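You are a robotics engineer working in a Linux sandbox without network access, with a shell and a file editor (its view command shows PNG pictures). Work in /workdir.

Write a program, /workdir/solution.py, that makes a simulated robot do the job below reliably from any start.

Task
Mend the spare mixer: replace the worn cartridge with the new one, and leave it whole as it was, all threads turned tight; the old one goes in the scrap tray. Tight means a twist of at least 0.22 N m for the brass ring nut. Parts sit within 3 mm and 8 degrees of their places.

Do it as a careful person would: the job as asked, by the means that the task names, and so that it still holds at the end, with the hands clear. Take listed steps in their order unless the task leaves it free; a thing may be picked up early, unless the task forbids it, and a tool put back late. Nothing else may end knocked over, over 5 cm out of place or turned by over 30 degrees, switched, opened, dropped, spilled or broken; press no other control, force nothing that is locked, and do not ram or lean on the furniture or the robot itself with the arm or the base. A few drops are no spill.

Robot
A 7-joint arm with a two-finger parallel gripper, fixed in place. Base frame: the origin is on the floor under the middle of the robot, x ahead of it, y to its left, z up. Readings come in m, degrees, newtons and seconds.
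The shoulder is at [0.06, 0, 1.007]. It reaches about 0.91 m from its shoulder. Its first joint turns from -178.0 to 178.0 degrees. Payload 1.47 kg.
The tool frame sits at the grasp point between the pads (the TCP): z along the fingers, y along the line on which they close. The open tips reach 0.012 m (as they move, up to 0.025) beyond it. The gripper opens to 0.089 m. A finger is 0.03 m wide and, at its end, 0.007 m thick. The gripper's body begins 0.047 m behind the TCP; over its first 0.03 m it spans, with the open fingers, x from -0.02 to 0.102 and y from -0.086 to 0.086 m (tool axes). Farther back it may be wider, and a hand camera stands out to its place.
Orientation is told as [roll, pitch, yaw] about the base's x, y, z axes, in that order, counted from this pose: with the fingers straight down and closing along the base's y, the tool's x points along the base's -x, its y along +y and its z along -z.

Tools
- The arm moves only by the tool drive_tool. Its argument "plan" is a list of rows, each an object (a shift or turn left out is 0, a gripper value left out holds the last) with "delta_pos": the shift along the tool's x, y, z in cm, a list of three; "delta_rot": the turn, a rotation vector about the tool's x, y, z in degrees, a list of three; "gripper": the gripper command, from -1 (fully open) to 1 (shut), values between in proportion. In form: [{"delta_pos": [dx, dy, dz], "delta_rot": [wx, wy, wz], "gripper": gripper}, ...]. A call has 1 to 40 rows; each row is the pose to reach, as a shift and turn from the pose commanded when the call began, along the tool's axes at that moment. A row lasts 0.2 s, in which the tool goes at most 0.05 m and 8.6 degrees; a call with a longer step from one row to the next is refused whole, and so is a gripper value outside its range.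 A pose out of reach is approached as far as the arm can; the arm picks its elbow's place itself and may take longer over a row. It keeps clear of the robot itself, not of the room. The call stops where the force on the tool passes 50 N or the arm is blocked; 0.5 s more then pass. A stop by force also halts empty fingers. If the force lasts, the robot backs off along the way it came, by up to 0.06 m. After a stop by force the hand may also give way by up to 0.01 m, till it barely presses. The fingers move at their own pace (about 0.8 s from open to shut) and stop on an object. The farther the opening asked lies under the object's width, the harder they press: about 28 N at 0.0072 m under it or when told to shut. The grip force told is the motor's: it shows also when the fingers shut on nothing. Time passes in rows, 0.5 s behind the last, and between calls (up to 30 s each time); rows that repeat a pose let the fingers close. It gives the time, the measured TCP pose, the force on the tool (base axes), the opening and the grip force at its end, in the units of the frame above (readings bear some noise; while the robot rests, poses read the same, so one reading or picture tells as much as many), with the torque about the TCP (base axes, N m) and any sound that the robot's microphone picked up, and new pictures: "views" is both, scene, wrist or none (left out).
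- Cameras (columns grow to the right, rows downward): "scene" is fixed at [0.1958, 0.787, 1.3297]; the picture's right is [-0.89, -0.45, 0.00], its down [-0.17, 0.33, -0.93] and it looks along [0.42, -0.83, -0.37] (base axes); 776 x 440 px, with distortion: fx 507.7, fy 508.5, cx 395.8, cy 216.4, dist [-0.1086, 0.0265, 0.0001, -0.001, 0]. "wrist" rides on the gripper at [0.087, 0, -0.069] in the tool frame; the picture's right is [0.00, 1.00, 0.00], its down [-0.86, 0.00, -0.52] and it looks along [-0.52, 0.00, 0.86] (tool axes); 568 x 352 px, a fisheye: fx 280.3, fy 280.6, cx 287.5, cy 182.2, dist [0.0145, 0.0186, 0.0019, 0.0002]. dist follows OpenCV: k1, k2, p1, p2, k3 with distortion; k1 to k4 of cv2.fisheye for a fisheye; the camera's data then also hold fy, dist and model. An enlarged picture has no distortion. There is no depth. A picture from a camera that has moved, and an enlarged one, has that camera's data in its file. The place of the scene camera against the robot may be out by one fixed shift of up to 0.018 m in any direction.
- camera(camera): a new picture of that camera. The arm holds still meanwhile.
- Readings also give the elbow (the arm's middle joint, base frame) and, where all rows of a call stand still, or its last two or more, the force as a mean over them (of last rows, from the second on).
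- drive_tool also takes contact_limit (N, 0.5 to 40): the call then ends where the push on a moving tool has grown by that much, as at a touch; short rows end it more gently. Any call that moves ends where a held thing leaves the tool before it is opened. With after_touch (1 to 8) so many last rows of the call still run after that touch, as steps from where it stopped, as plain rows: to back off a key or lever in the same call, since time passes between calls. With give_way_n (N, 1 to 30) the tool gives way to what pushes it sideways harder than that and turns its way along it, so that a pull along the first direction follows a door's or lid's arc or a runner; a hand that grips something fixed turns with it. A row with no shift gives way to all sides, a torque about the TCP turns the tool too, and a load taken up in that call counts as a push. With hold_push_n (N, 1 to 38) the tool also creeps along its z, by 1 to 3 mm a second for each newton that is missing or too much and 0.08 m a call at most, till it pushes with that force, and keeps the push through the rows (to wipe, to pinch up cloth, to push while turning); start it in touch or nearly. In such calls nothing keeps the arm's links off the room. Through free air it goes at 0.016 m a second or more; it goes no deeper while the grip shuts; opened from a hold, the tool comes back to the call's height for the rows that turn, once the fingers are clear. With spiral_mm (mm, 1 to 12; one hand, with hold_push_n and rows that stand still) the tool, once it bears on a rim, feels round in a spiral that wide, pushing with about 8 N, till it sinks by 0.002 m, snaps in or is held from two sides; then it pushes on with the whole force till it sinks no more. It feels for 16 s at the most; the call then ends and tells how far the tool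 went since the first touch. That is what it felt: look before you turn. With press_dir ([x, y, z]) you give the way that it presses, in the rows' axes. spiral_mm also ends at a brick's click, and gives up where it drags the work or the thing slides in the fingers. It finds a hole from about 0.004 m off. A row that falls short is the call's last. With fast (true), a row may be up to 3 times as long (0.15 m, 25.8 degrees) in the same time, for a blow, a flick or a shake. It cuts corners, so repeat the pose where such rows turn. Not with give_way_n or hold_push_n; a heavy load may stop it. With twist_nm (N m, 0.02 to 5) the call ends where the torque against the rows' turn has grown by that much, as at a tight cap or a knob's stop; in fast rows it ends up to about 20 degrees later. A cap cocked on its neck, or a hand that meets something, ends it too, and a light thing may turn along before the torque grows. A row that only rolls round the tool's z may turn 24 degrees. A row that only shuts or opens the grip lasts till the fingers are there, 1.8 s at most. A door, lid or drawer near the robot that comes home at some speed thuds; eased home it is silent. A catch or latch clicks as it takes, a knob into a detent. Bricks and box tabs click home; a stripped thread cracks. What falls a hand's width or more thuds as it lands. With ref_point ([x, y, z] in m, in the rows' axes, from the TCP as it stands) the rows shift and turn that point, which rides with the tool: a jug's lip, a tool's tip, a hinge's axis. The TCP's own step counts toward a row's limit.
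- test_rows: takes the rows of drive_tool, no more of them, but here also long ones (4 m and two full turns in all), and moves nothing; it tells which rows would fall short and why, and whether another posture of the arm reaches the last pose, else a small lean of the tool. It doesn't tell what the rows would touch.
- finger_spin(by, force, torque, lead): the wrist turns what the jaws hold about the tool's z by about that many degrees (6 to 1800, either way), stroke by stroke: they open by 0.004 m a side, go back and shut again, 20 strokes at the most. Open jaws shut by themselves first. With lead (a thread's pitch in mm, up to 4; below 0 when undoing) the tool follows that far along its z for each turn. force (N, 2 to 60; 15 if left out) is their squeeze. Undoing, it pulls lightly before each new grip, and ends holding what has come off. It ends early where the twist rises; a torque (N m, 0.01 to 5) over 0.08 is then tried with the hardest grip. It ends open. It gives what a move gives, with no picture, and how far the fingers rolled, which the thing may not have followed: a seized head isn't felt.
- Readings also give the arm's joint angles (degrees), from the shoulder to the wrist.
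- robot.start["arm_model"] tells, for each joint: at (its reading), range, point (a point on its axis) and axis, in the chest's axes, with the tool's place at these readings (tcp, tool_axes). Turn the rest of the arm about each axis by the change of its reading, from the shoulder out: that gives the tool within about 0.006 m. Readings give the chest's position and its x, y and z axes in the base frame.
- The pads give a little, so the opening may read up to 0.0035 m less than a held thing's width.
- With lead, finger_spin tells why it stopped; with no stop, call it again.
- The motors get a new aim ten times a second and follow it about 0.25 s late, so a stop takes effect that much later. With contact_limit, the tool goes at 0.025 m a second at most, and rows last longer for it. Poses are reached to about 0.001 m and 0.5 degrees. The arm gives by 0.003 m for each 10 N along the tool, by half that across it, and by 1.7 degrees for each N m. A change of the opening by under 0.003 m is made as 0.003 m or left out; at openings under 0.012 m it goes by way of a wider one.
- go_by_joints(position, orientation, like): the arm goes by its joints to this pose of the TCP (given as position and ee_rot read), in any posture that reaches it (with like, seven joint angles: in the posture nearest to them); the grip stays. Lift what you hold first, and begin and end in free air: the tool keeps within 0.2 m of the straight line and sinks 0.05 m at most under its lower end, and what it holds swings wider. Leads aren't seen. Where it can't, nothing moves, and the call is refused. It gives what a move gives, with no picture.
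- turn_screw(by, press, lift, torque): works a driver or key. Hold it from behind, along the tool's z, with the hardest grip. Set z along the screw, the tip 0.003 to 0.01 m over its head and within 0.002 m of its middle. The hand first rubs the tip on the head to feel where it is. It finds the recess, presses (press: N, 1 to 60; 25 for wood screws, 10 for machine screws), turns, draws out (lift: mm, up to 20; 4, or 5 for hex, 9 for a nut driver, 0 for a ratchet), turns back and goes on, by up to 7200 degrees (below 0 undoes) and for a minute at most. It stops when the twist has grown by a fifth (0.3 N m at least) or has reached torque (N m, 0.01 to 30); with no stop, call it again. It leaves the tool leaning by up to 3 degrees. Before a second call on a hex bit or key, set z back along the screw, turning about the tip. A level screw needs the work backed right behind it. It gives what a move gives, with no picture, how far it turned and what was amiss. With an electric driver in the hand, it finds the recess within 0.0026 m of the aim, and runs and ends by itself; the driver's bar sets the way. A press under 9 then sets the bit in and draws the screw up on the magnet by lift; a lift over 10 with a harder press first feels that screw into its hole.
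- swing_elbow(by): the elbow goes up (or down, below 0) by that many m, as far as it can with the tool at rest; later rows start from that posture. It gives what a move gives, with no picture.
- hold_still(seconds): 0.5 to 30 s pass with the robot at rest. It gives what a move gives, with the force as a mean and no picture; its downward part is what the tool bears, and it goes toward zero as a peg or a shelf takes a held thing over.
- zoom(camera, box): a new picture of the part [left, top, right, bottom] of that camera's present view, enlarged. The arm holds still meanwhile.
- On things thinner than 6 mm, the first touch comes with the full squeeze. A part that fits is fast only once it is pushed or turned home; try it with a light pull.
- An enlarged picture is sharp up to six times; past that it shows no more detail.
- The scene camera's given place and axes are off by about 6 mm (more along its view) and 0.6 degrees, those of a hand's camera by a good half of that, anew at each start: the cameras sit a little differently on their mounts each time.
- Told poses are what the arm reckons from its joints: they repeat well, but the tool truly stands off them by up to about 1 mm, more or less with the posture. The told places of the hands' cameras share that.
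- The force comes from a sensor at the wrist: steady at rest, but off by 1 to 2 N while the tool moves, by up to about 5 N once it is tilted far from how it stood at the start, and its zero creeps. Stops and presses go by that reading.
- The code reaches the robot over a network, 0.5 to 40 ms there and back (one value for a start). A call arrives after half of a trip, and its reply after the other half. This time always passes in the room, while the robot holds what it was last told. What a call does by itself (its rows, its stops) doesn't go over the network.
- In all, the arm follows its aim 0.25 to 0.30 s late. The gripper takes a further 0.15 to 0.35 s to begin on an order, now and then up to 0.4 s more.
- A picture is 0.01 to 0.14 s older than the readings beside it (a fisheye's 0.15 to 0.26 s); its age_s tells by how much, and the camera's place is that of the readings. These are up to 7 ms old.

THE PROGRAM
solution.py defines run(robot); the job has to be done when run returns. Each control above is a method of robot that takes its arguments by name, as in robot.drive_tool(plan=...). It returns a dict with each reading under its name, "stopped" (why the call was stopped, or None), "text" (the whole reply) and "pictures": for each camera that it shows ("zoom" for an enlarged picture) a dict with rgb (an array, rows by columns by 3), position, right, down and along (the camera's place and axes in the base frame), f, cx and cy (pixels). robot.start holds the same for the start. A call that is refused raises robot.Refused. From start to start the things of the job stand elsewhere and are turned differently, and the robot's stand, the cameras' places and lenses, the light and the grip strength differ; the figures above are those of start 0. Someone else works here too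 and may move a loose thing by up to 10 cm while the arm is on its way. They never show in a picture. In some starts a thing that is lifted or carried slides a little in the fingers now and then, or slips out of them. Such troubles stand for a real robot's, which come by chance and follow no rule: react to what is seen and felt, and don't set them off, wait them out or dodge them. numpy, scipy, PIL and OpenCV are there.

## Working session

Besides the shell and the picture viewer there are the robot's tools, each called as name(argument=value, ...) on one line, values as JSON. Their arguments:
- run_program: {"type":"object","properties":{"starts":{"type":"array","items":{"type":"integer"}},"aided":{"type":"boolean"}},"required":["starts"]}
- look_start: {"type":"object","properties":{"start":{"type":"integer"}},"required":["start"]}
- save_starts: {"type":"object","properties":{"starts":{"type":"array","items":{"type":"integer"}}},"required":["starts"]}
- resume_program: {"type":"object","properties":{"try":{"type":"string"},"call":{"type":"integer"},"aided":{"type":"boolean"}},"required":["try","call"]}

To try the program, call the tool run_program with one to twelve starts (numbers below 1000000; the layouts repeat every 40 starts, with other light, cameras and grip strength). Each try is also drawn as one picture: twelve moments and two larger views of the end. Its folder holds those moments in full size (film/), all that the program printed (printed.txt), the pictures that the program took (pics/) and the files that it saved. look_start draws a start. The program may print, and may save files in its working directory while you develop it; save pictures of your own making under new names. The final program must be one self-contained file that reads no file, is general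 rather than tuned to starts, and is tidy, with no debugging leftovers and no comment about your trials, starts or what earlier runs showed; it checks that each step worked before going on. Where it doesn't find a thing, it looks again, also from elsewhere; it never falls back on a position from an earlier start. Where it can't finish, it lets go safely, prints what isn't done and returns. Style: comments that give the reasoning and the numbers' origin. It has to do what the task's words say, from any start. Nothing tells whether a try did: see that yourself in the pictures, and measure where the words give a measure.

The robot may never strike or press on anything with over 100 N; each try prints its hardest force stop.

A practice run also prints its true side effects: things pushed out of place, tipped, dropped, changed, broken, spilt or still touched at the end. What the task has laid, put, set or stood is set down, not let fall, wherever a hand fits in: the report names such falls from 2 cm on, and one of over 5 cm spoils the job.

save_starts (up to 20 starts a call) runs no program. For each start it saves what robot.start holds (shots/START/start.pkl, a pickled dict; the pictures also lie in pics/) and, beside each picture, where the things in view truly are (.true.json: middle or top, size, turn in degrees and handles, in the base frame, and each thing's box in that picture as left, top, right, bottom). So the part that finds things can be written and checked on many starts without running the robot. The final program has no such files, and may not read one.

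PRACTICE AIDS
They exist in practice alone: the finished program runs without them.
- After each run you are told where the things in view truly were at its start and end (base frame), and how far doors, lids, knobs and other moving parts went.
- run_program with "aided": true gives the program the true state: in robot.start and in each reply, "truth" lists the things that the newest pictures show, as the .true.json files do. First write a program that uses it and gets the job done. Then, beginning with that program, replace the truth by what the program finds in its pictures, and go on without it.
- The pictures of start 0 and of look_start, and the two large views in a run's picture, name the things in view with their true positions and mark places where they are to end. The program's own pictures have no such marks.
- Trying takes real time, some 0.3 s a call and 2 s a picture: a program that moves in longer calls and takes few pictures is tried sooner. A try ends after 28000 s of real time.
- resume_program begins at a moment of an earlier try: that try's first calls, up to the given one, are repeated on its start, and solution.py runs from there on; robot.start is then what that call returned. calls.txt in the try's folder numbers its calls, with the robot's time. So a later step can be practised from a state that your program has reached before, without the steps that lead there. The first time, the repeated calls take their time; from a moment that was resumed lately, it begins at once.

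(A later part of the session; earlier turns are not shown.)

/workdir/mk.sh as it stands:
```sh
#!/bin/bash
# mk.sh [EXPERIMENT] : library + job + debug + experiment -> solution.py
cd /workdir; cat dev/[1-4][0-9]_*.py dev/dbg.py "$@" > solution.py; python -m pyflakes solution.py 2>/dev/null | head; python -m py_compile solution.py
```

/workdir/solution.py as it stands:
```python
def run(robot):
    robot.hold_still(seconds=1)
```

```bash
cd /workdir && cat dev/10_arm.py dev/22_parts.py dev/30_eye.py dev/dbg.py dev/e5.py dev/e7.py; cat tmp/gym.py tmp/ev.sh tmp/ed.py
```

```text
import itertools
import math

import cv2
import numpy as np
from scipy.spatial import cKDTree
from scipy.spatial.transform import Rotation

MM = 0.001
UP = np.array([0.0, 0.0, 1.0])
FULL_OPEN = 0.089
SHOULDER = np.array([0.06, 0.0, 1.007])


class Trouble(Exception):
    """A step did not work out."""


class Dropped(Trouble):
    """What the fingers held has left them."""


def unit(degrees):
    return np.array([math.cos(math.radians(degrees)), math.sin(math.radians(degrees)), 0.0])


def normed(v):
    return v / (np.linalg.norm(v) + 1e-12)


def heading(v):
    return math.degrees(math.atan2(v[1], v[0]))


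def wrap(degrees, period=360.0):
    return (degrees + period / 2) % period - period / 2


def turned(vector):
    return Rotation.from_rotvec(vector, degrees=True).as_matrix()


def turn_of(matrix):
    return Rotation.from_matrix(matrix).as_rotvec(degrees=True)


def at_height(p, z):
    return np.array([p[0], p[1], z])


class Pose:
    """A frame: its origin p and its axes, the columns of R."""

    def __init__(self, p, R=np.eye(3)):
        self.p, self.R = np.array(p, float), np.array(R, float)

    def __matmul__(self, other):
        return Pose(self.out(other.p), self.R @ other.R)

    def inverse(self):
        return Pose(-self.p @ self.R, self.R.T)

    def out(self, points):
        return np.asarray(points) @ self.R.T + self.p

    def into(self, points):
        return (np.asarray(points) - self.p) @ self.R

    def shifted(self, by):
        return Pose(self.p + by, self.R)

    def swung(self, pivot, by):
        return Pose(pivot, turned(by)) @ self.shifted(-pivot)

    @property
    def yaw(self):
        return heading(self.R[:, 0])

    @property
    def tilt(self):
        return math.degrees(math.acos(np.clip(self.R[2, 2], -1, 1)))


def upright(p, yaw=0.0):
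    return Pose(p, turned(UP * yaw))


FINGERS_DOWN = np.diag([-1.0, 1.0, -1.0])


def hand_pose(p, yaw, lean=(0.0, 0.0, 0.0)):
    """Fingers down, turned by yaw (the camera is on the side opposite to yaw), then leaned."""
    return Pose(p, turned(lean) @ turned(UP * yaw) @ FINGERS_DOWN)


def yaw_and_lean(pose):
    lean = normed(np.cross(-UP, pose.R[:, 2])) * (180 - pose.tilt)
    return heading((turned(-lean) @ pose.R @ FINGERS_DOWN)[:, 0]), lean


def finger_reach(opening):
    """How far the tips stand beyond the TCP; the fingers swing on an arc."""
    return float(np.interp(opening, [0.0, 0.03, 0.053, 0.07, FULL_OPEN], [0.0242, 0.0245, 0.0223, 0.0185, 0.012]))


def bearing(p):
    return heading(np.asarray(p) - SHOULDER)


def wrist_angle(p, yaw):
    """How far the last joint stands from the middle of its range."""
    return wrap(yaw - bearing(p) + 180)


def wrist_strain(hand):
    return abs(wrist_angle(hand.p, yaw_and_lean(hand)[0]))


def leaned_out(p, degrees):
    """The turn that swings the finger tips away from the robot."""
    return np.cross(-UP, unit(bearing(p))) * degrees


def stretch(hand):
    """From the shoulder to the wrist, which by the arm's model is 0.247 m behind the TCP and 0.076 m off its axis."""
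    x, y, z = hand.into(SHOULDER)
    return math.hypot(math.hypot(x, y) - 0.076, z + 0.247)


def reaches(hand):
    """The straight arm spans 0.649 m; 3 mm are kept in hand."""
    return stretch(hand) < 0.646


def within_reach(hand):
    """The same place, with the hand leaned out as far as it takes to get there."""
    for degrees in range(0, 60, 2):
        leaned = Pose(hand.p, turned(leaned_out(hand.p, degrees)) @ hand.R)
        if reaches(leaned):
            return leaned
    raise Trouble("a place is out of reach")


class Arm:
    """Moves in base coordinates. The robot takes steps from its last aim, so that aim is kept here."""

    def __init__(self, robot):
        self.robot = robot
        self.reading = robot.start
        self.aim = self.pose
        self.held_width = None

    @property
    def pose(self):
        turn = Rotation.from_euler("xyz", self.reading["ee_rot"], degrees=True).as_matrix()
        return Pose(self.reading["position"], turn @ FINGERS_DOWN)

    @property
    def opening(self):
        return self.reading["opening"]

    def note(self, reading):
        self.reading = reading
        if self.held_width and ("left the tool" in (reading["stopped"] or "") or self.opening < self.held_width / 2):
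            self.held_width, self.aim = None, self.pose
            raise Dropped("it left the fingers")

    def drive(self, poses, opening=None, **options):
        rows = []
        for pose in poses:
            step = self.aim.inverse() @ pose
            rows.append({"delta_pos": (step.p * 100).tolist(), "delta_rot": turn_of(step.R).tolist()})
        if opening is not None:
            rows[0]["gripper"] = float(np.clip(1 - 2 * opening / FULL_OPEN, -1, 1))
        self.note(self.robot.drive_tool(plan=rows, **options))
        self.aim = poses[-1]
        return self.reading["stopped"]

    @staticmethod
    def line(start, goal, step):
        """Rows from start to goal; the hand turns the way that keeps the last joint off its ends."""
        (yaw0, lean0), (yaw1, lean1) = yaw_and_lean(start), yaw_and_lean(goal)
        sweep = wrist_angle(goal.p, yaw1) - wrist_angle(start.p, yaw0) + wrap(bearing(goal.p) - bearing(start.p))
        count = max(1, math.ceil(np.linalg.norm(goal.p - start.p) / step),
                    math.ceil((abs(sweep) + np.linalg.norm(lean1 - lean0)) / 8))
        return [hand_pose(start.p + (goal.p - start.p) * s, yaw0 + sweep * s, lean0 + (lean1 - lean0) * s)
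                for s in np.arange(1, count + 1) / count]

    def move(self, *goals, opening=None, step=0.04):
        """Straight lines through free air; each corner is repeated, so that it is not cut."""
        poses = []
        for start, goal in zip((self.aim, *goals), goals):
            poses += self.line(start, goal, step) + [goal]
        for first in range(0, len(poses), 40):
            stopped = self.drive(poses[first:first + 40], opening)
            if stopped and "left the tool" in stopped:  # What the tips only pressed on had counted as held.
                self.aim = self.pose
                return self.move(*goals, opening=opening, step=step)
            if stopped or np.linalg.norm(self.pose.p - self.aim.p) > 12 * MM:
                self.aim = self.pose
                log(self.reading["text"])  #dbg
                raise Trouble("the arm did not get through (%s)" % (stopped or "out of reach"))

    def swing(self, goal):
        """A free move that also puts the elbow up, clear of the counter. If no way is found, it goes straight."""
        angles = Rotation.from_matrix(goal.R @ FINGERS_DOWN).as_euler("xyz", degrees=True)
        like = [bearing(goal.p), 0, 0, 80, 0, 80, -wrist_angle(goal.p, yaw_and_lean(goal)[0])]
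        try:
            self.note(self.robot.go_by_joints(position=goal.p.tolist(), orientation=angles.tolist(), like=like))
        except self.robot.Refused:
            log("swing refused")  #dbg
            self.move(goal)
        self.aim = self.pose
        if np.linalg.norm(self.aim.p - goal.p) > 12 * MM:
            raise Trouble("the arm did not get through (%s)" % self.reading["stopped"])

    @property
    def wound_up(self):
        """Whether the elbow has drifted so far round that the first joint may run into its end."""
        return abs(self.reading["joint angles"][0] - bearing(self.pose.p)) > 65

    def settle(self, goal):
        """The joints stick by up to 0.7 mm, but alike on a like approach: so come again, aiming off by the miss."""
        run_up = 4 * MM * (unit(bearing(goal.p) + 90) + UP * 0.5)
        aim = goal
        self.move(aim.shifted(run_up))
        for gain in (1.0, 0.6, 0.6, 0.6, 0.6):
            self.drive([aim.shifted(run_up), aim.shifted(run_up), aim, aim])
            miss, askew = goal.p - self.pose.p, turn_of(goal.R @ self.pose.R.T)
            if np.linalg.norm(miss[:2]) < 0.3 * MM and abs(miss[2]) < MM and np.linalg.norm(askew) < 0.5:
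                break
            aim = Pose(aim.p + miss * gain, turned(askew * gain) @ aim.R)
        log("  settle", np.round(miss * 1000, 1), np.round(askew, 1))  #dbg

    def feel(self, way, limit=3.0, step=0.004):
        """Goes along `way`, or until it is held back by `limit` newtons. Tells whether it was."""
        start = self.aim
        count = min(40, math.ceil(np.linalg.norm(way) / step))
        stopped = self.drive([start.shifted(way * (i + 1) / count) for i in range(count)], contact_limit=limit)
        if stopped:
            self.aim = start.shifted(way * ((self.pose.p - start.p) @ way) / (way @ way))
        return bool(stopped)

    def push(self, force, rows=8, **options):
        self.drive([self.aim] * rows, hold_push_n=force, press_dir=(-UP @ self.aim.R).tolist(), **options)
        self.aim = self.pose

    def rest(self):
        self.note(self.robot.hold_still(seconds=0.6))

    def rise(self, by, step=0.03):
        self.move(within_reach(self.aim.shifted(UP * by)), step=step)

    def open(self, opening):
        self.held_width = None
        self.drive([self.aim], opening)

    def shut_on(self, width):
        """The pads' give may take 3.5 mm off the opening, and a cartridge's rib may add 3 mm."""
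        self.drive([self.aim], 0.0)
        if abs(self.opening - width) > 4.5 * MM:
            raise Trouble("the fingers shut to %.0f mm, not on %.0f mm" % (self.opening / MM, width / MM))
        self.held_width = width

    def roll(self, by, pitch=0.0, step=20.0, **options):
        """Turns about the vertical, anticlockwise from above, along a thread of that pitch."""
        start = self.aim
        count = max(1, math.ceil(abs(by) / step))

        def along(angle):
            return Pose(start.p + UP * pitch * angle / 360, turned(UP * angle) @ start.R)

        stopped = self.drive([along(by * (i + 1) / count) for i in range(count)], **options)
        if stopped:
            by = by / 2 + wrap(self.pose.yaw - start.yaw - by / 2)
            self.aim = along(by)
        return by, stopped


CARTRIDGE = Shape([[(0, 0), (14.4, 0), (15, 0.8), (15, 34), (10.5, 34), (10.5, 42.8), (9.3, 44.2), (0, 44.2)]],
                  boxes=[[-4.3, 4.3, -4.3, 4.3, 44, 63.6], [-2.8, 2.8, -18.1, -14.6, 0, 18]])
NUT = Shape([[(20, 0), (23, 0.6), (22.9, 29), (22.2, 30), (12, 30), (11.1, 29), (11.1, 26), (20, 26)]])
DOME = Shape([[(24.4, 0), (26.9, 0), (27, 38), (25, 43), (18.2, 47), (13.3, 47), (12.5, 46), (24.4, 41)]])
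LEVER = Shape([[(0, 0), (21, 0.6), (21, 17), (20, 22), (13.2, 26), (0, 26)]],
              boxes=[[18, 88, -7, 7, 17.3, 23.2]], marks=[(0, 4, 26.2, 2.5), (0, -4, 26.2, 2.5)])
BODY = Shape([[(0, 28), (30, 28), (30, 35), (26.9, 36), (26.9, 104), (26.1, 105), (18.9, 105), (18.9, 124.1),
               (18.3, 125.5), (16.3, 125.5), (15.6, 124.1), (15.6, 105), (0, 105)]],
             boxes=[[-59.5, 109, -59.6, 59.6, 0, 28]], cuts=[[-3.8, 3.8, -19, -15.5, 105, 125.5]],
             plain=[[20, 168, -11, 11, 50, 125]])
TRAY = Shape(boxes=[[-40, 40, -40, 40, 0, 22]], cuts=[[-37, 37, -37, 37, 4, 22]], spacing=3)


def told_pose(picture):
    axes = np.array([picture["right"], picture["down"], picture["along"]]).T
    return Pose(picture["position"], Rotation.from_matrix(axes).as_matrix())


class Eye:
    """The wrist camera."""

    def __init__(self, arm):
        self.arm = arm
        picture = arm.robot.start.get("pictures", {}).get("wrist") or arm.robot.camera(camera="wrist")["pictures"]["wrist"]
        self.told_mount = self.mount = arm.pose.inverse() @ told_pose(picture)
        self.doubt = 7 * MM
        self.lens = View(picture, Pose(np.zeros(3)), FULL_OPEN, self)

    def view(self, picture):
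        hand = Pose(self.arm.pose.p, told_pose(picture).R @ self.told_mount.R.T)
        keep(picture, hand, self)  #dbg
        return View(picture, hand, self.arm.opening, self)

    def wide(self, rested=False):
        if not rested:
            self.arm.rest()
        return self.view(self.arm.robot.camera(camera="wrist")["pictures"]["wrist"])

    def close(self, point, radius):
        """An enlarged picture of what lies within `radius` of a point."""
        self.arm.rest()
        point = self.arm.pose.into(point)
        size = np.array(self.lens.rgb.shape[1::-1])
        half = np.clip(radius / np.linalg.norm(point - self.mount.p) * self.lens.focal[0], size[0] / 12, size[1] / 2)
        middle = np.clip(self.lens.project(point), half, size - half)
        box = [int(v) for v in (*(middle - half), *(middle + half))]
        return self.view(self.arm.robot.zoom(camera="wrist", box=box)["pictures"]["zoom"])


import pickle
_n = [0]
_robot = [None]
def log(*a):
    with open('log.txt', 'a') as f: print(*a, file=f)
def ps(pose): return 'None' if pose is None else '%s yaw %.1f tilt %.1f' % (np.round(pose.p * 1000, 1).tolist(), pose.yaw, pose.tilt)
def keep(picture, hand, eye):
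    _n[0] += 1
    d = {k: picture[k] for k in ('f', 'fy', 'cx', 'cy', 'dist', 'model') if k in picture}
    d.update(png=cv2.imencode('.png', np.asarray(picture['rgb']))[1], hand=(hand.p, hand.R), mount=(eye.mount.p, eye.mount.R), opening=eye.arm.opening, doubt=eye.doubt)
    pickle.dump(d, open('v%03d.pkl' % _n[0], 'wb'))
def show(views, thing, pose, name, others=()):
    for k, view in enumerate(views):
        im = np.clip(view.rgb[:, :, ::-1], 0, 255).astype(np.uint8).copy()
        p, t = visible_edges(view, thing, pose, others)
        if len(p):
            for a in view.project(pose.out(p)): cv2.circle(im, tuple(np.round(a * 16).astype(int).tolist()), 12, (0, 255, 0), -1, cv2.LINE_AA, 4)
        cv2.imwrite('fit_%03d_%s%d.jpg' % (_n[0], name, k), im)
def showmap(scene, views, changed=None):
    im = np.zeros(CELLS.shape[:2] + (3,))
    for v in views[2::-1]:
        a, ok = plan(v, scene.level); im[ok] = np.exp(a[ok]) - 10
    im[scene.bare] *= [0.7, 1, 0.7]; im[scene.inland == 0] *= 0.6
    im[cell_of(scene.clutter)] = (255, 0, 255); im[cell_of(scene.bulk())] = (0, 255, 255)
    if changed is not None: im[changed] = (255, 0, 0)
    cv2.imwrite('map_%03d.jpg' % _n[0], cv2.resize(np.clip(im, 0, 255).astype(np.uint8)[::-1, ::-1, ::-1], None, fx=2, fy=2))
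def say(arm, tag):
    r = arm.reading
    log('  ', tag, 't', r['clock'], np.round(np.array(r['position']) * 1000, 1).tolist(), 'F', r['force'], 'M', r['torque'], 'o', r['opening'], r.get('grasp_force'), (r['stopped'] or '')[:18], r.get('heard') or '', 'J', [round(a) for a in r['joint angles']])


# practice only: opens the fingers at random moments of a carry, to exercise the recovery
def run(robot):
    job = Job(robot)
    rng = np.random.default_rng(int(abs(robot.start["position"][0] * 1e4 + robot.start["joint angles"][6] * 10) + robot.start["pictures"]["wrist"]["rgb"].sum()))
    plain, left = Arm.drive, [5]
    def drive(self, poses, opening=None, **options):
        if self.held_width and job.part not in job.scene.stack and left[0] and not options.get("hold_push_n") and rng.random() < 0.012 + 0.004 * len(poses):
            left[0] -= 1
            plain(self, poses[:rng.integers(len(poses)) + 1], opening, **options)
            width, self.held_width = self.held_width, None
            self.aim = self.pose
            plain(self, [self.aim], width + 0.007)
            self.aim = self.pose
            log("FAKE DROP", job.part.name, np.round((self.pose.p - UP * job.scene.level) / MM), "from axis", round(np.linalg.norm((self.pose.p - job.scene.mixer.p)[:2]) / MM))
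            raise Dropped("dropped")
        return plain(self, poses, opening, **options)
    Arm.drive = drive
    stuck = job.work()
    print("not done, stuck at " + stuck if stuck else "done")
    job.withdraw()


# practice only: takes the mixer apart, then drops parts on purpose and has them stood up again
class Ready(Exception): pass
WHO, COUNT = ("lever", "lever", "lever", "dome", "nut", "new"), 10
def print(*a, **k):
    import builtins
    if "file" in k: builtins.print(*a, **k)
def run(robot):
    job = Job(robot); scene, arm = job.scene, job.arm
    rng = np.random.default_rng(int(robot.start["pictures"]["wrist"]["rgb"].sum()))
    def ready(self, part): raise Ready
    Job.put_on = ready
    def settle():
        try: return job.work()
        except Ready: return None
    stuck = settle()
    for k in range(COUNT):
        if stuck: break
        part = getattr(scene, rng.choice(WHO))
        try:
            if job.fetch(part):
                way = (scene.mixer.p - arm.pose.p) * [1, 1, 0]
                s = rng.uniform(-0.3, 1 - 0.04 / np.linalg.norm(way))
                z = 0.22 if s > 0 else rng.uniform(0.1, 0.22)
                goal = at_height(arm.pose.p + way * max(s, 0), scene.level + z)
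                job.look.travel(within_reach(hand_pose(goal, bearing(goal) + 180 + rng.uniform(-110, 110), [*rng.normal(0, 5, 2), 0])))
                arm.open(arm.held_width + 0.007)
                log("FAKE DROP", part.name, np.round((arm.pose.p - UP * scene.level) / MM))
                raise Dropped("dropped")
        except Trouble as t:
            log("TROUBLE", t); job.get_clear(t)
        t0 = arm.reading["clock"]
        stuck = settle()
        log("GYM", k, part.name, "stuck at %s" % stuck if stuck else "ok", round(arm.reading["clock"] - t0))
        if scene.stack: break
import sys,glob,re
for d in sorted(glob.glob('/workdir/runs/%s_start*'%sys.argv[1])):
    out=[]
    for l in open(d+'/log.txt'):
        if l.startswith('FAKE'): out=[]
        elif l.startswith('second look'):
            t=re.search(r'([\d.]+)\] yaw \S+ tilt ([\d.]+) ([\d.]+)',l)
            if float(t[3])>0.4: out.append('%.0f°'%float(t[2]))
        elif l.startswith('shift'): out.append('>'+('' if l.split()[1] in ''.join(out[:0])+'zz' else l.split()[1][0])+re.search(r'to tilt (\d+)',l)[1])
        elif 'TROUBLE' in l and 'dropped' not in l: out.append('!'+' '.join(l.split('TROUBLE')[1].split('[')[0].split()[-5:]))
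        elif l.startswith('GYM'):
            o=[]; [o.append(x) for x in out if o[-2:].count(x)==0 or len(sys.argv)>2]
            print(d[-3:],l[4:].strip(),' '.join(o)[:170]); out=[]
#!/bin/bash
# ev.sh RUNDIR : compact events
grep -v "^    match\|settle\|crossing\|^[a-z_ ]*: \|seems\|stroke\|lifted\|see mixer\|^chest\|^joints" /workdir/runs/$1/log.txt | sed -E 's/ F \[.*\] o / o /; s/ t [0-9.]+ / /; s/stopped in row [0-9]+: *//' | cut -c1-170
def sub(p,*pairs):
    s=open(p).read()
    for a,b in pairs:
        assert s.count(a)==1,(p,a,s.count(a))
        s=s.replace(a,b)
    open(p,'w').write(s)
def between(p,a,b):
    s=open(p).read(); return s[s.index(a):s.index(b,s.index(a))]
```

```bash
cd /workdir && cat dev/20_see.py dev/24_map.py; cat tmp/lib.py
```

```text
class View:
    """One picture of the wrist camera."""

    def __init__(self, picture, hand, opening, eye):
        self.hand, self.opening, self.eye = hand, opening, eye
        self.rgb = np.asarray(picture["rgb"], np.float32)
        self.focal = np.array([picture["f"], picture.get("fy", picture["f"])])
        self.centre = np.array([picture["cx"], picture["cy"]])
        self.fisheye = picture["dist"] if picture.get("model") == "fisheye" else None
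        self.clear = self.clear_of_fingers()
        self.edge_maps = {}

    @property
    def camera(self):
        return self.hand @ self.eye.mount

    def project(self, points):
        v = self.camera.into(points)
        if self.fisheye is None:
            return v[..., :2] / np.maximum(v[..., 2:], 1e-4) * self.focal + self.centre
        off = np.hypot(v[..., :1], v[..., 1:2]) + 1e-9
        angle = np.arctan2(off, v[..., 2:])
        angle = angle * (1 + sum(k * angle ** (2 * i + 2) for i, k in enumerate(self.fisheye)))
        return v[..., :2] / off * angle * self.focal + self.centre

    def shows(self, points):
        return lookup(self.clear, self.project(points)) > 0.99

    def clear_of_fingers(self):
        """The fingers are 30 mm wide and thicken from the tip up; the margin is the doubt in the camera's place."""
        clear = np.zeros(self.rgb.shape[:2], np.float32)
        clear[3:-3, 3:-3] = 1
        margin = self.eye.doubt
        tip = finger_reach(self.opening) + margin
        for side in (-1, 1):
            corners = [(x * (15 * MM + margin), side * (self.opening / 2 + across), tip - up) for x in (-1, 1)
                       for up in np.arange(0, 0.071, 0.01) for across in (-margin, 8 * MM + 0.4 * up + margin)]
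            cv2.fillConvexPoly(clear, cv2.convexHull(self.project(self.hand.out(corners)).astype(np.int32)), 0)
        return clear

    def pixel_size(self, point):
        """The length that one pixel spans at that point."""
        around = self.project(point + MM * np.array([[0, 0, 0], self.camera.R[:, 0]]))
        return MM / max(np.linalg.norm(around[1] - around[0]), 1e-3)

    def edges(self, width):
        """Thin edges spread over about `width` pixels, as (cos, sin) of twice their direction."""
        level = max(0, round(2 * math.log2(max(width, 1.0))))
        if level not in self.edge_maps:
            width = 2 ** (level / 2)
            smooth = min(2.0, max(0.8, width / 2))
            image = cv2.GaussianBlur(np.log(self.rgb + 20), (0, 0), smooth)
            gx, gy = (cv2.Sobel(image, -1, *order) for order in ((1, 0), (0, 1)))
            cos2, sin2 = (gx * gx - gy * gy).sum(2), 2 * (gx * gy).sum(2)
            size = np.hypot(cos2, sin2) + 1e-12
            strength = np.sqrt(size)
            angle = np.arctan2(sin2, cos2) / 2
            nx, ny = np.cos(angle), np.sin(angle)
            y, x = np.indices(size.shape, np.float32)
            ridge = np.ones(size.shape, bool)
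            for side in (-1, 1):
                ridge &= strength >= cv2.remap(strength, x + side * nx, y + side * ny, cv2.INTER_LINEAR,
                                               borderMode=cv2.BORDER_REPLICATE)
            grain = max(np.percentile(strength, 35), 0.02 / smooth)
            weight = ridge * np.clip((strength / grain - 2) / 4, 0, 1) / size
            weight *= np.maximum(abs(nx), abs(ny)) ** -1
            maps = np.dstack([cos2 * weight, sin2 * weight]).astype(np.float32)
            self.edge_maps[level] = cv2.GaussianBlur(maps, (0, 0), width) * (2.5 * width), width
        return self.edge_maps[level]

    def support(self, pixels, normals, width):
        """How well the picture shows an edge across each normal at each pixel: -1 to 1."""
        found = lookup(self.edges(width)[0], pixels)
        nx, ny = normals[..., 0], normals[..., 1]
        return found[..., 0] * (nx * nx - ny * ny) + found[..., 1] * (2 * nx * ny)


def lookup(image, pixels):
    grid = pixels.reshape(-1, pixels.shape[-2], 2).astype(np.float32)
    return cv2.remap(image, grid, None, cv2.INTER_LINEAR).reshape(pixels.shape[:-1] + image.shape[2:])


class Shape:
    """A thing as turned outlines (radius, height), boxes and marks; given in mm."""

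    CELL = 0.1 * MM

    def __init__(self, outlines=(), boxes=(), cuts=(), plain=(), marks=(), spacing=1.2):
        self.boxes, self.cuts, self.plain = (np.reshape(b, (-1, 3, 2)) * MM for b in (boxes, cuts, plain))
        self.spacing = spacing * MM
        self.section = np.zeros((1900, 320), np.uint8)
        rings, self.walls = [np.array(m) * MM for m in marks], []
        for outline in (np.array(o) * MM for o in outlines):
            cv2.fillPoly(self.section, [np.round(outline / self.CELL).astype(np.int32)], 1)
            rings += [(0, 0, z, r) for r, z in outline if r > 0]
            self.walls += [(a, b) for a, b in zip(outline, outline[1:])
                           if b[1] - a[1] > 2 * MM + 3 * abs(b[0] - a[0]) and a[0] > 0]
        self.section = cv2.erode(self.section, np.ones((5, 5), np.uint8)).astype(bool)
        points, tangents = [np.zeros((0, 3))], [np.zeros((0, 3))]
        for x, y, z, r in rings:
            a = np.linspace(0, 2 * np.pi, int(2 * np.pi * r / self.spacing), endpoint=False)
            ring = np.stack([x + r * np.cos(a), y + r * np.sin(a), z + 0 * a], 1)
            keep = ~self.within(self.cuts, ring, 0)
            points.append(ring[keep])
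            tangents.append(np.stack([-np.sin(a), np.cos(a), 0 * a], 1)[keep])
        for index, box in enumerate(np.concatenate([self.boxes, self.cuts])):
            corners = np.array(np.meshgrid(*box)).reshape(3, -1).T
            for a in corners:
                for b in corners:
                    if np.count_nonzero(b - a) == 1 and (b - a).sum() > 0:
                        line, along = self.line(a, b, 0.5)
                        points.append(line)
                        tangents.append(along)
        self.points, self.tangents = np.concatenate(points), np.concatenate(tangents)
        grid = np.mgrid[-59:170:9, -59:60:9, 0.5:126:9].reshape(3, -1).T * MM
        self.bulk = np.concatenate([self.points[::4], grid[self.solid(grid)]])

    def line(self, a, b, density=1.0):
        length = np.linalg.norm(b - a)
        count = int(np.clip(length / (self.spacing * density), 1, 60))
        steps = (np.arange(count)[:, None] + 0.5) / count
        return a + (b - a) * steps, np.tile((b - a) / length, (count, 1))

    @staticmethod
    def within(boxes, points, shrink):
        hit = np.zeros(points.shape[:-1], bool)
        for box in boxes:
            hit |= np.all((points > box[:, 0] + shrink) & (points < box[:, 1] - shrink), axis=-1)
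        return hit

    def solid(self, points):
        r = (np.hypot(points[..., 0], points[..., 1]) / self.CELL + 0.5).astype(int)
        z = np.floor(points[..., 2] / self.CELL + 0.5).astype(int)
        rows, columns = self.section.shape
        hit = self.section[np.clip(z, 0, rows - 1), np.minimum(r, columns - 1)] & (z > 0)
        hit |= self.within(self.boxes, points, 0.2 * MM) | self.within(self.plain, points, 0)
        return hit & ~self.within(self.cuts, points, -0.2 * MM)

    def edges(self, eye):
        """Its creases, and the outlines of its round walls as seen from `eye`."""
        points, tangents = [self.points], [self.tangents]
        for (r0, z0), (r1, z1) in self.walls:
            far = math.hypot(eye[0], eye[1])
            if far > r0:
                for side in (-1, 1):
                    way = unit(heading(eye) + side * math.degrees(math.acos(r0 / far)))
                    line, along = self.line(way * r0 + UP * z0, way * r1 + UP * z1)
                    points.append(line)
                    tangents.append(along)
        return np.concatenate(points), np.concatenate(tangents)


SIGHT_STEPS = np.concatenate([np.arange(0.5, 6, 0.7), np.arange(6, 50, 1.8), np.arange(50, 150, 4)]) * MM


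def hidden(points, eye, solids):
    """Which points the solids, given as (shape, pose), hide from the eye."""
    way = eye - points
    far = np.linalg.norm(way, axis=1, keepdims=True)
    sight = points[:, None] + (way / far)[:, None] * np.minimum(SIGHT_STEPS, far)[..., None]
    blocked = np.zeros(len(points), bool)
    for shape, pose in solids:
        blocked |= shape.solid(pose.into(sight)).any(1)
    return blocked


def visible_edges(view, thing, pose, others=(), most=5000):
    """The edges of a thing, a list of (shape, height), that the view shows; in the thing's frame."""
    eye = pose.into(view.camera.p)
    parts = [shape.edges(eye - UP * height) for shape, height in thing]
    points = np.concatenate([p + UP * height for (p, _), (_, height) in zip(parts, thing)])
    tangents = np.concatenate([t for _, t in parts])
    world = pose.out(points)
    keep = view.shows(world)
    keep[keep] = np.arange(keep.sum()) % math.ceil((keep.sum() + 1) / most) == 0
    solids = [(shape, pose @ Pose(UP * height)) for shape, height in thing] + list(others)
    keep[keep] = ~hidden(world[keep], view.camera.p, solids)
    return points[keep], tangents[keep]


def image_edges(view, points, tangents):
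    pixels = view.project(points)
    along = view.project(points + 0.2 * MM * tangents) - pixels
    return pixels, along[..., ::-1] * [1, -1] / (np.linalg.norm(along, axis=-1, keepdims=True) + 1e-9)


def fit(views, thing, pose, slack, start=1.5 * MM, frame=np.eye(3), others=(), mount_slack=(0,) * 6):
    """Pulls the thing's edges onto those of the pictures, from coarse to fine. `slack` tells how far it is
    likely to be off along and about the frame's axes (mm, degrees; 0 holds it fast), `mount_slack` the same
    for the camera on the hand. Returns its pose and the share of its edges that the pictures show."""
    slack = np.array([*slack, *mount_slack], float) * np.tile(np.repeat([MM, math.pi / 180], 3), 2)
    free = slack > 0
    eye, strayed, width = views[0].eye, np.zeros(12), start
    while True:
        seen = [(view, *visible_edges(view, thing, pose, others)) for view in views]
        seen = [s for s in seen if len(s[1]) >= 30]
        if not seen:
            return pose, 0.0
        finest = max(0.12 * MM, min(view.pixel_size(pose.out(points.mean(0))) for view, points, _ in seen))
        for _ in range(6):
            stiffness = np.diag(slack[free] ** -2.0)
            pull = -stiffness @ strayed[free]
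            support = []
            for view, points, tangents in seen:
                world = pose.out(points)
                pixels, normals = image_edges(view, world, tangents @ pose.R.T)
                spread = view.edges(width / view.pixel_size(world.mean(0)))[1]
                before, here, after = (np.maximum(view.support(pixels + normals * spread * s, normals, spread), 0)
                                       for s in (-0.5, 0, 0.5))
                shift = np.stack([((view.project(world + 0.1 * MM * axis) - pixels) * normals).sum(1)
                                  for axis in np.eye(3)], 1) / (0.1 * MM)
                effect = np.hstack([shift @ frame, np.cross(world - pose.p, shift) @ frame, -shift @ view.hand.R,
                                    -np.cross(world - view.camera.p, shift) @ view.hand.R])[:, free]
                trust = 0.1 / spread ** 2 / np.maximum(here, 1)
                stiffness = stiffness + effect.T @ (effect * (here * trust)[:, None])
                pull = pull + effect.T @ ((after - before) * spread * trust)
                support.append(np.minimum(here, 1))
            step = np.zeros(12)
            step[free] = 1.4 * np.linalg.solve(stiffness, pull)
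            strayed += step
            pose = Pose(pose.p + frame @ step[:3], turned(np.degrees(frame @ step[3:6])) @ pose.R)
            eye.mount = Pose(eye.mount.p + step[6:9], turned(np.degrees(step[9:])) @ eye.mount.R)
        if width <= finest * 1.2:
            support = np.concatenate(support)
            return pose, float(support.sum() / (len(support) + 20))
        width = max(width / 2, finest)


def search(views, thing, poses, reach, frame=np.eye(3), others=()):
    """Slides the thing, in each of these poses, up to `reach` (mm) along each of the frame's axes.
    Returns the best place for each pose as (share of edges found, pose), best first."""
    step = max(max(reach) / (6 if all(reach) else 9), 1.2)
    lines = [np.arange(-round(far / step), round(far / step) + 1) * step * MM for far in reach]
    shifts = np.stack(np.meshgrid(*lines), -1).reshape(-1, 3)
    found = []
    for pose in poses:
        total, count = np.zeros(len(shifts)), 0
        for view in views:
            points, tangents = visible_edges(view, thing, pose, others, most=350)
            if len(points) < 20:
                continue
            world = pose.out(points)
            pixels, normals = image_edges(view, world, tangents @ pose.R.T)
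            slopes = np.stack([view.project(world + MM * axis) - pixels for axis in frame.T]) / MM
            width = 0.6 * step * MM / view.pixel_size(world.mean(0))
            total += np.clip(view.support(pixels + np.tensordot(shifts, slopes, 1), normals, width), -1, 1).sum(1)
            count += len(points)
        if count:
            found.append((total.max() / (count + 20), pose.shifted(frame @ shifts[total.argmax()])))
    return sorted(found, key=lambda f: -f[0])


def match(views, thing, poses, reach, slack, frame=np.eye(3), others=(), tries=1):
    """Searches, then fits the best few finds. Returns the best pose and the share of its edges that show."""
    found = search(views, thing, poses, reach, frame, others)[:tries]
    fits = [fit(views, thing, pose, slack, max(max(reach) / 18, 0.6) * MM, frame, others) for _, pose in found]
    log("    match", [round(float(f[0]), 2) for f in found], [round(f[1], 2) for f in fits])  #dbg
    return max(fits, key=lambda f: f[1], default=(None, 0.0))


CELL = 3 * MM
CELLS = np.stack(np.meshgrid(np.arange(0.2, 0.95, CELL), np.arange(-0.65, 0.8, CELL), indexing="ij"), -1)


def cell_of(points):
    index = np.round((points[..., :2] - CELLS[0, 0]) / CELL).astype(int)
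    return tuple(np.clip(index, 0, np.array(CELLS.shape[:2]) - 1).T)


def level(z):
    return np.dstack([CELLS, np.full(CELLS.shape[:2], z)])


def blur(image, length):
    return cv2.GaussianBlur(image.astype(np.float32), (0, 0), length / CELL)


def plan(view, z, image=None):
    """The picture laid onto the level z, as log colours, and where it is valid."""
    points = level(z)
    image = np.log(cv2.GaussianBlur(view.rgb, (0, 0), 0.7) + 10) if image is None else image
    steep = np.linalg.norm(points - view.camera.p, axis=-1) < 2.2 * (view.camera.p[2] - z)
    return lookup(image, view.project(points)), view.shows(points) & steep


def counter_height(views):
    """The level on which the views agree best."""
    def agreement(z):
        total, squares, count = 0, 0, 0
        for view in views:
            image, valid = plan(view, z)
            detail = blur(image, 3 * MM) - blur(image, 9 * MM)
            detail *= (valid / (np.linalg.norm(detail, axis=-1) + 0.01))[..., None]
            total, squares, count = total + detail, squares + (detail ** 2).sum(), count + valid
        return ((total ** 2).sum() - squares) / max((count * (count - 1)).sum(), 1)

    rough = max(np.arange(0.7, 1.02, 0.015), key=agreement)
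    return max(rough + np.arange(-0.009, 0.01, 0.003), key=agreement)


def peaks(score, apart, count):
    """The cells with the highest values, `apart` from each other."""
    score, found = score.copy(), []
    while len(found) < count and score.max() > 0:
        found.append(np.unravel_index(score.argmax(), score.shape))
        score[np.linalg.norm(CELLS - CELLS[found[-1]], axis=-1) < apart] = 0
    return found


def patches(views, z, tint, size, count=3):
    """Poses of rectangles of that size on the level z that stand out by their tint (weights of log R, G, B)."""
    shade = np.zeros(CELLS.shape[:2])
    for view in views:
        image, valid = plan(view, z)
        tinted = image @ np.array(tint)
        shade = np.maximum(shade, valid * (1 - abs(tinted - np.median(tinted[valid]) - 1)))
    yaws, contrasts = np.arange(0, 180, 5), []
    line = np.arange(-45, 46) * CELL
    for yaw in yaws:
        inside = upright(np.zeros(3), yaw).into(np.stack(np.meshgrid(line, line, [0], indexing="ij"), -1))[:, :, 0, :2]
        beyond = (abs(inside) - np.array(size) / 2).max(-1)
        core, rim = beyond < 0, (beyond > 0) & (beyond < 15 * MM)
        contrasts.append(cv2.filter2D(shade, -1, core / core.sum() - rim / rim.sum()))
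    near = np.linalg.norm(CELLS - SHOULDER[:2], axis=-1) < 0.76
    return [upright(at_height(CELLS[cell], z), yaws[np.argmax(contrasts, 0)[cell]])
            for cell in peaks(np.max(contrasts, 0) * near, max(size), count)]


def disc(radius):
    return cv2.getStructuringElement(cv2.MORPH_ELLIPSE, (2 * round(radius / CELL) + 1,) * 2)


def bare_counter(views, z, around):
    """The cells that show smooth worktop, joined to that which lies round the point `around`."""
    ring = abs(np.linalg.norm(CELLS - around[:2], axis=-1) - 0.13) < 0.02
    bare = np.zeros(ring.shape, bool)
    for view in views:
        image, valid = plan(view, z)
        slope = np.linalg.norm(np.concatenate(np.gradient(image, axis=(0, 1)), -1), axis=-1)
        smooth = valid & (slope < 0.06)
        if (ring & smooth).sum() < 300:
            continue
        hue = blur(np.diff(image), CELL)
        like = smooth & (np.linalg.norm(hue - np.median(hue[ring & smooth], 0), axis=-1) < 0.1)
        labels = cv2.connectedComponents(cv2.morphologyEx(like.astype(np.uint8), cv2.MORPH_OPEN, disc(9 * MM)))[1]
        sizes = np.bincount(labels[ring], minlength=labels.max() + 1)
        bare |= (sizes > 150)[labels] & (labels > 0)
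    return bare


def inland(bare):
    """How far each cell lies inside the counter, a rectangle whose sides are where the bare cells end abruptly.
    Floor tiles beyond its edge can pass for bare worktop, but fill little of a row."""
    def rows(yaw):
        depth = np.round(CELLS @ unit(yaw)[:2] / (2 * CELL)).astype(int) + 250
        return depth, np.bincount(depth[bare], minlength=500)

    yaw = max(np.arange(0.5, 90), key=lambda yaw: sum((rows(y)[1][3:] - rows(y)[1][:-3]).std() for y in (yaw, yaw + 90)))
    distance = np.full(bare.shape, np.inf)
    for depth, count in (rows(yaw), rows(yaw + 90)):
        full = np.flatnonzero(count > 0.2 * count.max())
        distance = np.minimum(distance, np.minimum(depth - full[0], full[-1] - depth) * 2 * CELL)
    return distance
import sys,glob,pickle,os; sys.path.insert(0,'/workdir'); sys.path.insert(0,'/workdir/tmp')
import solution as S
from solution import *
from tr import truth
import types
S.log=lambda *a: print(*a)
np.set_printoptions(precision=2,suppress=True,linewidth=200)
def view(run,n,eye=None):
    d=pickle.load(open(glob.glob('/workdir/runs/%s'%run)[0]+'/v%03d.pkl'%n,'rb')); d['rgb']=cv2.imdecode(d['png'],1)
    eye=eye or types.SimpleNamespace(mount=Pose(*d['mount']),doubt=d['doubt'])
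    return View(d,Pose(*d['hand']),d['opening'],eye)
def logline(run,key):
    return [l for l in open(glob.glob('/workdir/runs/%s'%run)[0]+'/log.txt') if key in l]
import re
def pose_in(line,k=0):
    m=re.findall(r'\[([-\d.]+), ([-\d.]+), ([-\d.]+)\] yaw ([-\d.]+)',line)[k]
    return upright(np.array(m[:3],float)/1000,float(m[3]))
def scene_of(run):
    sc=Scene(); sc.mixer=pose_in(logline(run,'touched')[0]); sc.level=sc.mixer.p[2]
    l=logline(run,'survey')[0]; sc.new.pose=pose_in(l,0); sc.tray=pose_in(l,1)
    vs=[view(run,n) for n in (1,2,3,4,6,8,10)]; sc.chart(vs); return sc,vs
def draw(view,thing,pose,others=()):
    im=np.clip(view.rgb[:,:,::-1],0,255).astype(np.uint8).copy()
    p,t=visible_edges(view,thing,pose,others)
    for a in view.project(pose.out(p)): cv2.circle(im,tuple(np.round(a*16).astype(int).tolist()),12,(0,255,0),-1,cv2.LINE_AA,4)
    return im
def mont(ims,cols,w=None,f='/workdir/tmp/g.jpg'):
    w=w or ims[0].shape[1]; h=int(ims[0].shape[0]*w/ims[0].shape[1]); ims=[cv2.resize(i,(w,h),interpolation=cv2.INTER_AREA) for i in ims]
    while len(ims)%cols: ims.append(ims[0]*0)
    cv2.imwrite(f,np.vstack([np.hstack(ims[i:i+cols]) for i in range(0,len(ims),cols)]),[1,90])
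def mapim(sc,vs):
    os.chdir('/workdir/tmp'); showmap(sc,vs); return cv2.imread('map_000.jpg')
```

```bash
cd /workdir && ./mk.sh && python tmp/gym.py 044 && tmp/ev.sh 044_start116 | grep -n "shift\|GYM\|see lever\|touched\|survey" | head -70
```

```text
116 0 lever ok 75 1°
116 1 lever ok 0 >l0
116 2 ring nut ok 194 180° >r90 90° >r0
116 3 lever ok 0 >l0
116 4 lever ok 0 >l0
116 5 lever ok 0 >l0
116 6 dome ok 664 180° >d90 !to be seen t 1035.9 !to be seen t 1239.3 90° >d0
116 7 dome ok 105 88° >d0
116 8 lever ok 0 >l0
116 9 lever ok 0 >l0
118 0 new cartridge ok 105 89° >n0
118 1 lever ok 0 >l0
118 2 dome ok 25 0°
118 3 dome ok 143 90° >d90 >d0
118 4 new cartridge ok 106 90° >n0
118 5 dome ok 198 180° >d90 90° >d0
118 6 lever ok 29 1°
118 7 lever ok 0 >l0
118 8 new cartridge ok 196 89° >n90 >n0
118 9 lever stuck at finding the lever 645 178° >l180 179° >l90 90° !left the fingers t 1599.6 176° >l90 !on 42 mm t 1704.5 179° >l180
119 0 ring nut ok 171 90° >r90 >r0
119 1 lever ok 74 0°
119 2 new cartridge ok 318 90° >r0 >n90 90° >n0
119 3 dome ok 26 0°
119 4 lever ok 26 >l0 !it left the fingers 0°
119 5 lever ok 0 >l0
119 6 ring nut ok 173 180° >r90 91° >r0
119 7 lever ok 0 >l0
119 8 lever ok 0 >l0
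119 9 new cartridge ok 104 90° >n0
120 0 lever ok 126 18° >l0
120 1 ring nut ok 198 90° >r90 !left the fingers t 523.5 0°
120 2 new cartridge ok 24 0°
120 3 lever ok 0 >l0
120 4 new cartridge ok 190 90° >n90 >n0
120 5 new cartridge stuck at finding the new cartridge 324 90° !the new cartridge t 1041.5 !the new cartridge t 1074.8 90° !the new cartridge t 1108.2 !the new cartridge t 1134.9 90° !the new cartridge t 1170.0 !the new cartridge
4:touched 1.9 [622.8, 65.1, 865.4] yaw -76.9 tilt 0.0 0.55 [-1.24 -2.53 -1.86] [-0.24  0.04  0.18]
5:survey [512.0, 55.0, 865.4] yaw 0.0 tilt 0.0 [638.0, 247.0, 865.4] yaw 0.0 tilt 0.0
20:see lever [599.5, -166.1, 865.4] yaw -120.5 tilt 0.0 0.75
30:GYM 0 lever ok 75
31:see lever [527.5, -34.1, 865.4] yaw 81.9 tilt 0.0 0.67
32:shift lever [-0.  0. 17.] 0.26 w 42 hand [524.5, -36.7, 894.8] yaw -140.0 tilt 165.0 to tilt 0 hand tilt 165
36:GYM 1 lever ok 0
47:shift ring nut [-1. -0.  6.] 0.132 w 46 hand [562.4, 244.6, 895.2] yaw -0.2 tilt 120.0 to tilt 90 hand tilt 150
54:shift ring nut [ 1. -0. 24.] 0.267 w 46 hand [519.5, 200.5, 895.5] yaw -49.9 tilt 120.0 to tilt 0 hand tilt 150
58:GYM 2 ring nut ok 194
59:see lever [549.6, -129.7, 865.4] yaw -34.7 tilt 0.0 0.62
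60:shift lever [ 0.  0. 13.] 0.275 w 42 hand [549.6, -129.7, 891.7] yaw -80.0 tilt 180.0 to tilt 0 hand tilt 180
64:GYM 3 lever ok 0
65:see lever [544.6, -146.7, 865.4] yaw -6.1 tilt 0.0 0.64
66:shift lever [ 0.  0. 13.] 0.279 w 42 hand [544.6, -146.7, 891.7] yaw -40.0 tilt 180.0 to tilt 0 hand tilt 180
70:GYM 4 lever ok 0
71:see lever [549.3, -129.4, 865.4] yaw -31.0 tilt 0.0 0.64
72:shift lever [ 0.  0. 13.] 0.276 w 42 hand [549.3, -129.4, 891.7] yaw -60.0 tilt 180.0 to tilt 0 hand tilt 180
76:GYM 5 lever ok 0
87:shift dome [-0.  0.  7.] 0.171 w 54 hand [708.4, -173.3, 915.3] yaw -120.0 tilt 165.0 to tilt 90 hand tilt 105
144:shift dome [ 1.  0. 30.] 0.272 w 54 hand [608.2, -270.7, 905.0] yaw 19.9 tilt 165.0 to tilt 0 hand tilt 105
148:GYM 6 dome ok 664
159:shift dome [ 0.  0. 20.] 0.27 w 54 hand [740.7, -284.9, 898.4] yaw 0.9 tilt 120.0 to tilt 0 hand tilt 152
163:GYM 7 dome ok 105
164:see lever [552.8, -130.3, 865.4] yaw -33.1 tilt 0.0 0.63
165:shift lever [ 0.  0. 13.] 0.268 w 42 hand [552.8, -130.3, 891.7] yaw -60.0 tilt 180.0 to tilt 0 hand tilt 180
169:GYM 8 lever ok 0
170:see lever [545.3, -167.2, 865.4] yaw 0.2 tilt 0.0 0.62
171:shift lever [ 0.  0. 13.] 0.279 w 42 hand [545.3, -167.2, 891.7] yaw -40.0 tilt 180.0 to tilt 0 hand tilt 180
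175:GYM 9 lever ok 0
```

```bash
cd /workdir && ls runs | tail -30 | tr '\n' ' '; for r in 041 042 043 044; do for d in runs/${r}_start*; do grep -H "shift lever" $d/log.txt | grep -v "to tilt 0 hand" | cut -c6-170; done; done; tmp/ev.sh 044_start118 | sed -n '/GYM 8/,$p' | grep -v "recognise\|changed" | head -50
```

```text
039_start104 039_start105 039_start106 039_start107 039_start108 039_start109 039_start110 040_start104 040_start105 040_start106 040_start107 040_start108 040_start109 041_start111 041_start112 041_start113 041_start114 041_start115 041_start116 041_start117 041_start118 042_start111 042_start115 043_start111 044_start116 044_start118 044_start119 044_start120 045_start119 046_start119 041_start116/log.txt:shift lever [ -9. -12.  13.] 0.191 w 0.026000000000000002 hand [560.8, -101.0, 911.7] yaw -26.2 tilt 150.0 to tilt 40 hand tilt 129
041_start116/log.txt:shift lever [-2. -0.  5.] 0.047 w 0.042 hand [561.2, -112.3, 892.6] yaw -21.1 tilt 120.0 to tilt 180 hand tilt 119
041_start116/log.txt:shift lever [ 1. -0.  4.] 0.188 w 0.042 hand [574.9, -176.3, 897.9] yaw -37.0 tilt 150.0 to tilt 90 hand tilt 119
041_start116/log.txt:shift lever [-1.  0.  9.] 0.103 w 0.042 hand [648.9, -191.0, 894.4] yaw -98.5 tilt 165.0 to tilt 180 hand tilt 165
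041_start116/log.txt:shift lever [2. 0. 4.] 0.15 w 0.042 hand [609.7, -205.8, 892.7] yaw -60.9 tilt 120.0 to tilt 90 hand tilt 150
041_start118/log.txt:shift lever [ 1. -0.  4.] 0.134 w 0.042 hand [524.3, -26.3, 905.5] yaw -1.8 tilt 149.9 to tilt 90 hand tilt 109
044_start118/log.txt:shift lever [-0. -0. -4.] 0.033 w 42 hand [581.8, -167.7, 909.1] yaw -140.0 tilt 179.1 to tilt 180 hand tilt 179
044_start118/log.txt:shift lever [-0. -2. -3.] 0.115 w 42 hand [622.8, -279.8, 902.1] yaw 62.3 tilt 120.0 to tilt 90 hand tilt 150
044_start118/log.txt:shift lever [-0. -2. -0.] 0.184 w 42 hand [501.5, -241.5, 903.2] yaw 51.4 tilt 180.0 to tilt 90 hand tilt 179
044_start118/log.txt:shift lever [-0.  2. -3.] 0.133 w 42 hand [513.9, -209.5, 902.0] yaw 80.0 tilt 120.0 to tilt 90 hand tilt 153
044_start118/log.txt:shift lever [-1. -0.  9.] 0.111 w 42 hand [481.2, -261.0, 896.0] yaw 7.1 tilt 165.0 to tilt 180 hand tilt 164
044_start118/log.txt:shift lever [-0.  0.  4.] 0.111 w 42 hand [582.9, -279.8, 901.8] yaw -80.0 tilt 179.9 to tilt 180 hand tilt 179
044_start118/log.txt:shift lever [-0.  0.  4.] 0.114 w 42 hand [591.7, -246.2, 901.7] yaw -100.0 tilt 179.6 to tilt 180 hand tilt 180
044_start118/log.txt:shift lever [-0.  0. -2.] 0.117 w 42 hand [629.1, -267.1, 907.5] yaw -0.0 tilt 179.5 to tilt 180 hand tilt 179
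GYM 8 new cartridge ok 196
see lever [616.4, -222.9, 866.8] yaw -121.6 tilt 0.0 0.64
   grip lever [616.5, -222.6, 893.6] o 0.0417 28.4   J [21, 44, -60, 89, 40, 70, 76]
FAKE DROP lever [ 616. -222.  184.]
TROUBLE dropped
STEP finding the lever 1346.5
second look [581.9, -168.0, 891.8] yaw 45.6 tilt 178.4 0.72
STEP standing up the lever 1419.1
shift lever [-0. -0. -4.] 0.033 w 42 hand [581.8, -167.7, 909.1] yaw -140.0 tilt 179.1 to tilt 180 hand tilt 179
   grip lever [582.9, -168.0, 909.4] o 0.0417 27.7   J [1, 19, -21, 104, 7, 58, 117]
   set down lever, off by 0.4 [628.0, -267.6, 911.0] o 0.0412 26.3 J [-19, 35, -9, 77, 6, 70, 7]
STEP finding the lever 1445.8
second look [629.7, -268.4, 892.4] yaw 144.9 tilt 178.7 0.68
STEP standing up the lever 1472.1
shift lever [-0. -2. -3.] 0.115 w 42 hand [622.8, -279.8, 902.1] yaw 62.3 tilt 120.0 to tilt 90 hand tilt 150
   grip lever [622.6, -279.8, 902.4] o 0.042 27.4   J [-54, 47, 14, 75, 48, 81, -122]
   set down lever, off by -0.9 [496.3, -249.1, 900.2] o 0.0417 27.9 J [-33, 14, -9, 114, 36, 63, 68]
STEP finding the lever 1524.2
second look [501.5, -241.5, 887.9] yaw -38.6 tilt 90.1 0.58
STEP standing up the lever 1552.8
shift lever [-0. -2. -0.] 0.184 w 42 hand [501.5, -241.5, 903.2] yaw 51.4 tilt 180.0 to tilt 90 hand tilt 179
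   grip lever [501.5, -241.7, 903.1] o 0.042 27.9   J [-31, 10, 2, 116, 0, 54, -80]
   TROUBLE it left the fingers [513.8, -243.2, 997.2] o 0.0081 1.8 J [-30, 8, 2, 103, 0, 70, -63]
STEP finding the lever 1602.8
second look [516.2, -196.5, 892.3] yaw 4.0 tilt 176.3 0.68
STEP standing up the lever 1678.9
shift lever [-0.  2. -3.] 0.133 w 42 hand [513.9, -209.5, 902.0] yaw 80.0 tilt 120.0 to tilt 90 hand tilt 153
   TROUBLE the fingers shut to 0 mm, not on 42 mm [513.7, -209.6, 902.1] o 0.0 22.4   J [-48, 35, 3, 91, 44, 95, -138]
STEP finding the lever 1707.5
second look [485.2, -260.5, 892.3] yaw 7.2 tilt 179.4 0.64
STEP standing up the lever 1782.9
shift lever [-1. -0.  9.] 0.111 w 42 hand [481.2, -261.0, 896.0] yaw 7.1 tilt 165.0 to tilt 180 hand tilt 164
   grip lever [481.5, -261.0, 896.2] o 0.042 27.8   J [-16, 3, -20, 129, 19, 38, -56]
   set down lever, off by -0.1 [580.7, -283.4, 896.8] o 0.042 27.3 J [-24, 28, -13, 92, 25, 64, -107]
STEP finding the lever 1815.1
second look [582.9, -279.7, 892.5] yaw 59.5 tilt 179.2 0.68
STEP standing up the lever 1845.8
shift lever [-0.  0.  4.] 0.111 w 42 hand [582.9, -279.8, 901.8] yaw -80.0 tilt 179.9 to tilt 180 hand tilt 179
   grip lever [582.8, -279.7, 901.2] o 0.0417 27.8   J [0, 31, -35, 92, 19, 63, 40]
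   set down lever, off by -0.8 [591.4, -246.6, 900.9] o 0.0417 27.6 J [6, 31, -38, 93, 21, 63, 71]
STEP finding the lever 1874.3
second look [591.6, -246.1, 892.3] yaw 30.0 tilt 179.4 0.69
STEP standing up the lever 1903.8
shift lever [-0.  0.  4.] 0.114 w 42 hand [591.7, -246.2, 901.7] yaw -100.0 tilt 179.6 to tilt 180 hand tilt 180
   grip lever [592.4, -246.2, 901.1] o 0.0417 27.4   J [3, 30, -35, 92, 19, 64, 63]
   set down lever, off by -0.3 [628.9, -267.7, 901.5] o 0.0417 27.8 J [-14, 35, -15, 80, 9, 66, -50]
STEP finding the lever 1936.6
second look [629.1, -267.2, 892.2] yaw 150.5 tilt 178.7 0.67
STEP standing up the lever 1964.9
shift lever [-0.  0. -2.] 0.117 w 42 hand [629.1, -267.1, 907.5] yaw -0.0 tilt 179.5 to tilt 180 hand tilt 179
```

```bash
cd /workdir && tmp/ev.sh 041_start116 | grep -n -B6 -A12 "to tilt 40" | grep -v recognise; grep -n "def let_go" -A8 runs/041_start116/solution.py 2>/dev/null | head -20; ls runs/041_start116 | head -5;  ls runs/041_start111 | grep -v "^v\|^fit"
```

```text
68-changed [[593.0, -110.0], [647.0, -137.0]]
70-second look [568.2, -119.4, 886.2] yaw -26.5 tilt 90.3 0.61
71-STEP standing up the lever 730.8
72:shift lever [ -9. -12.  13.] 0.191 w 0.026000000000000002 hand [560.8, -101.0, 911.7] yaw -26.2 tilt 150.0 to tilt 40 hand tilt 129
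73-   grip lever [561.2, -101.0, 911.8] o 0.026 27.9   J [-2, -1, -10, 140, -32, 15, 43]
74-   set down lever, off by 0.9 [552.1, -180.7, 913.6] o 0.026 27.7 J [-1, 18, -40, 118, 69, 70, -45]
75-STEP finding the lever 758.7
77-second look [573.7, -117.1, 890.5] yaw -21.0 tilt 179.3 0.68
78-STEP standing up the lever 788.2
79-shift lever [-2. -0.  5.] 0.047 w 0.042 hand [561.2, -112.3, 892.6] yaw -21.1 tilt 120.0 to tilt 180 hand tilt 119
80-   grip lever [561.7, -112.4, 892.2] o 0.0421 27.6   J [84, -13, -96, 142, -150, 28, 146]
81-FAKE DROP lever [ 559. -164.   37.] from axis 238
82-   TROUBLE dropped [558.6, -164.5, 901.9] o 0.0489 0.1   J [45, 5, -61, 137, -152, 21, 165]
83-STEP finding the lever 818.0
1345:    def let_go(self):
1346-        """Opens the fingers and draws them back along their length, until they are clear of the part."""
1347-        arm, part = self.arm, self.part
1348-        part.last_place = (arm.pose @ self.look.load[1]).out(part.middle)
1349-        way = finger_reach(arm.held_width) - self.look.load[1].out(part.shape.bulk)[:, 2].min() + 0.015
1350-        arm.open(arm.held_width + GAP)
1351-        arm.move(within_reach(arm.aim.shifted(-arm.aim.R[:, 2] * way)), step=0.015)
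1352-
1353-    def set_down(self, pose):
calls.txt
film
film.png
fit_011_calib0.jpg
fit_013_mixer0.jpg
calls.txt
film
film.png
log.txt
map_011.jpg
map_022.jpg
map_084.jpg
pics
printed.txt
solution.py
```

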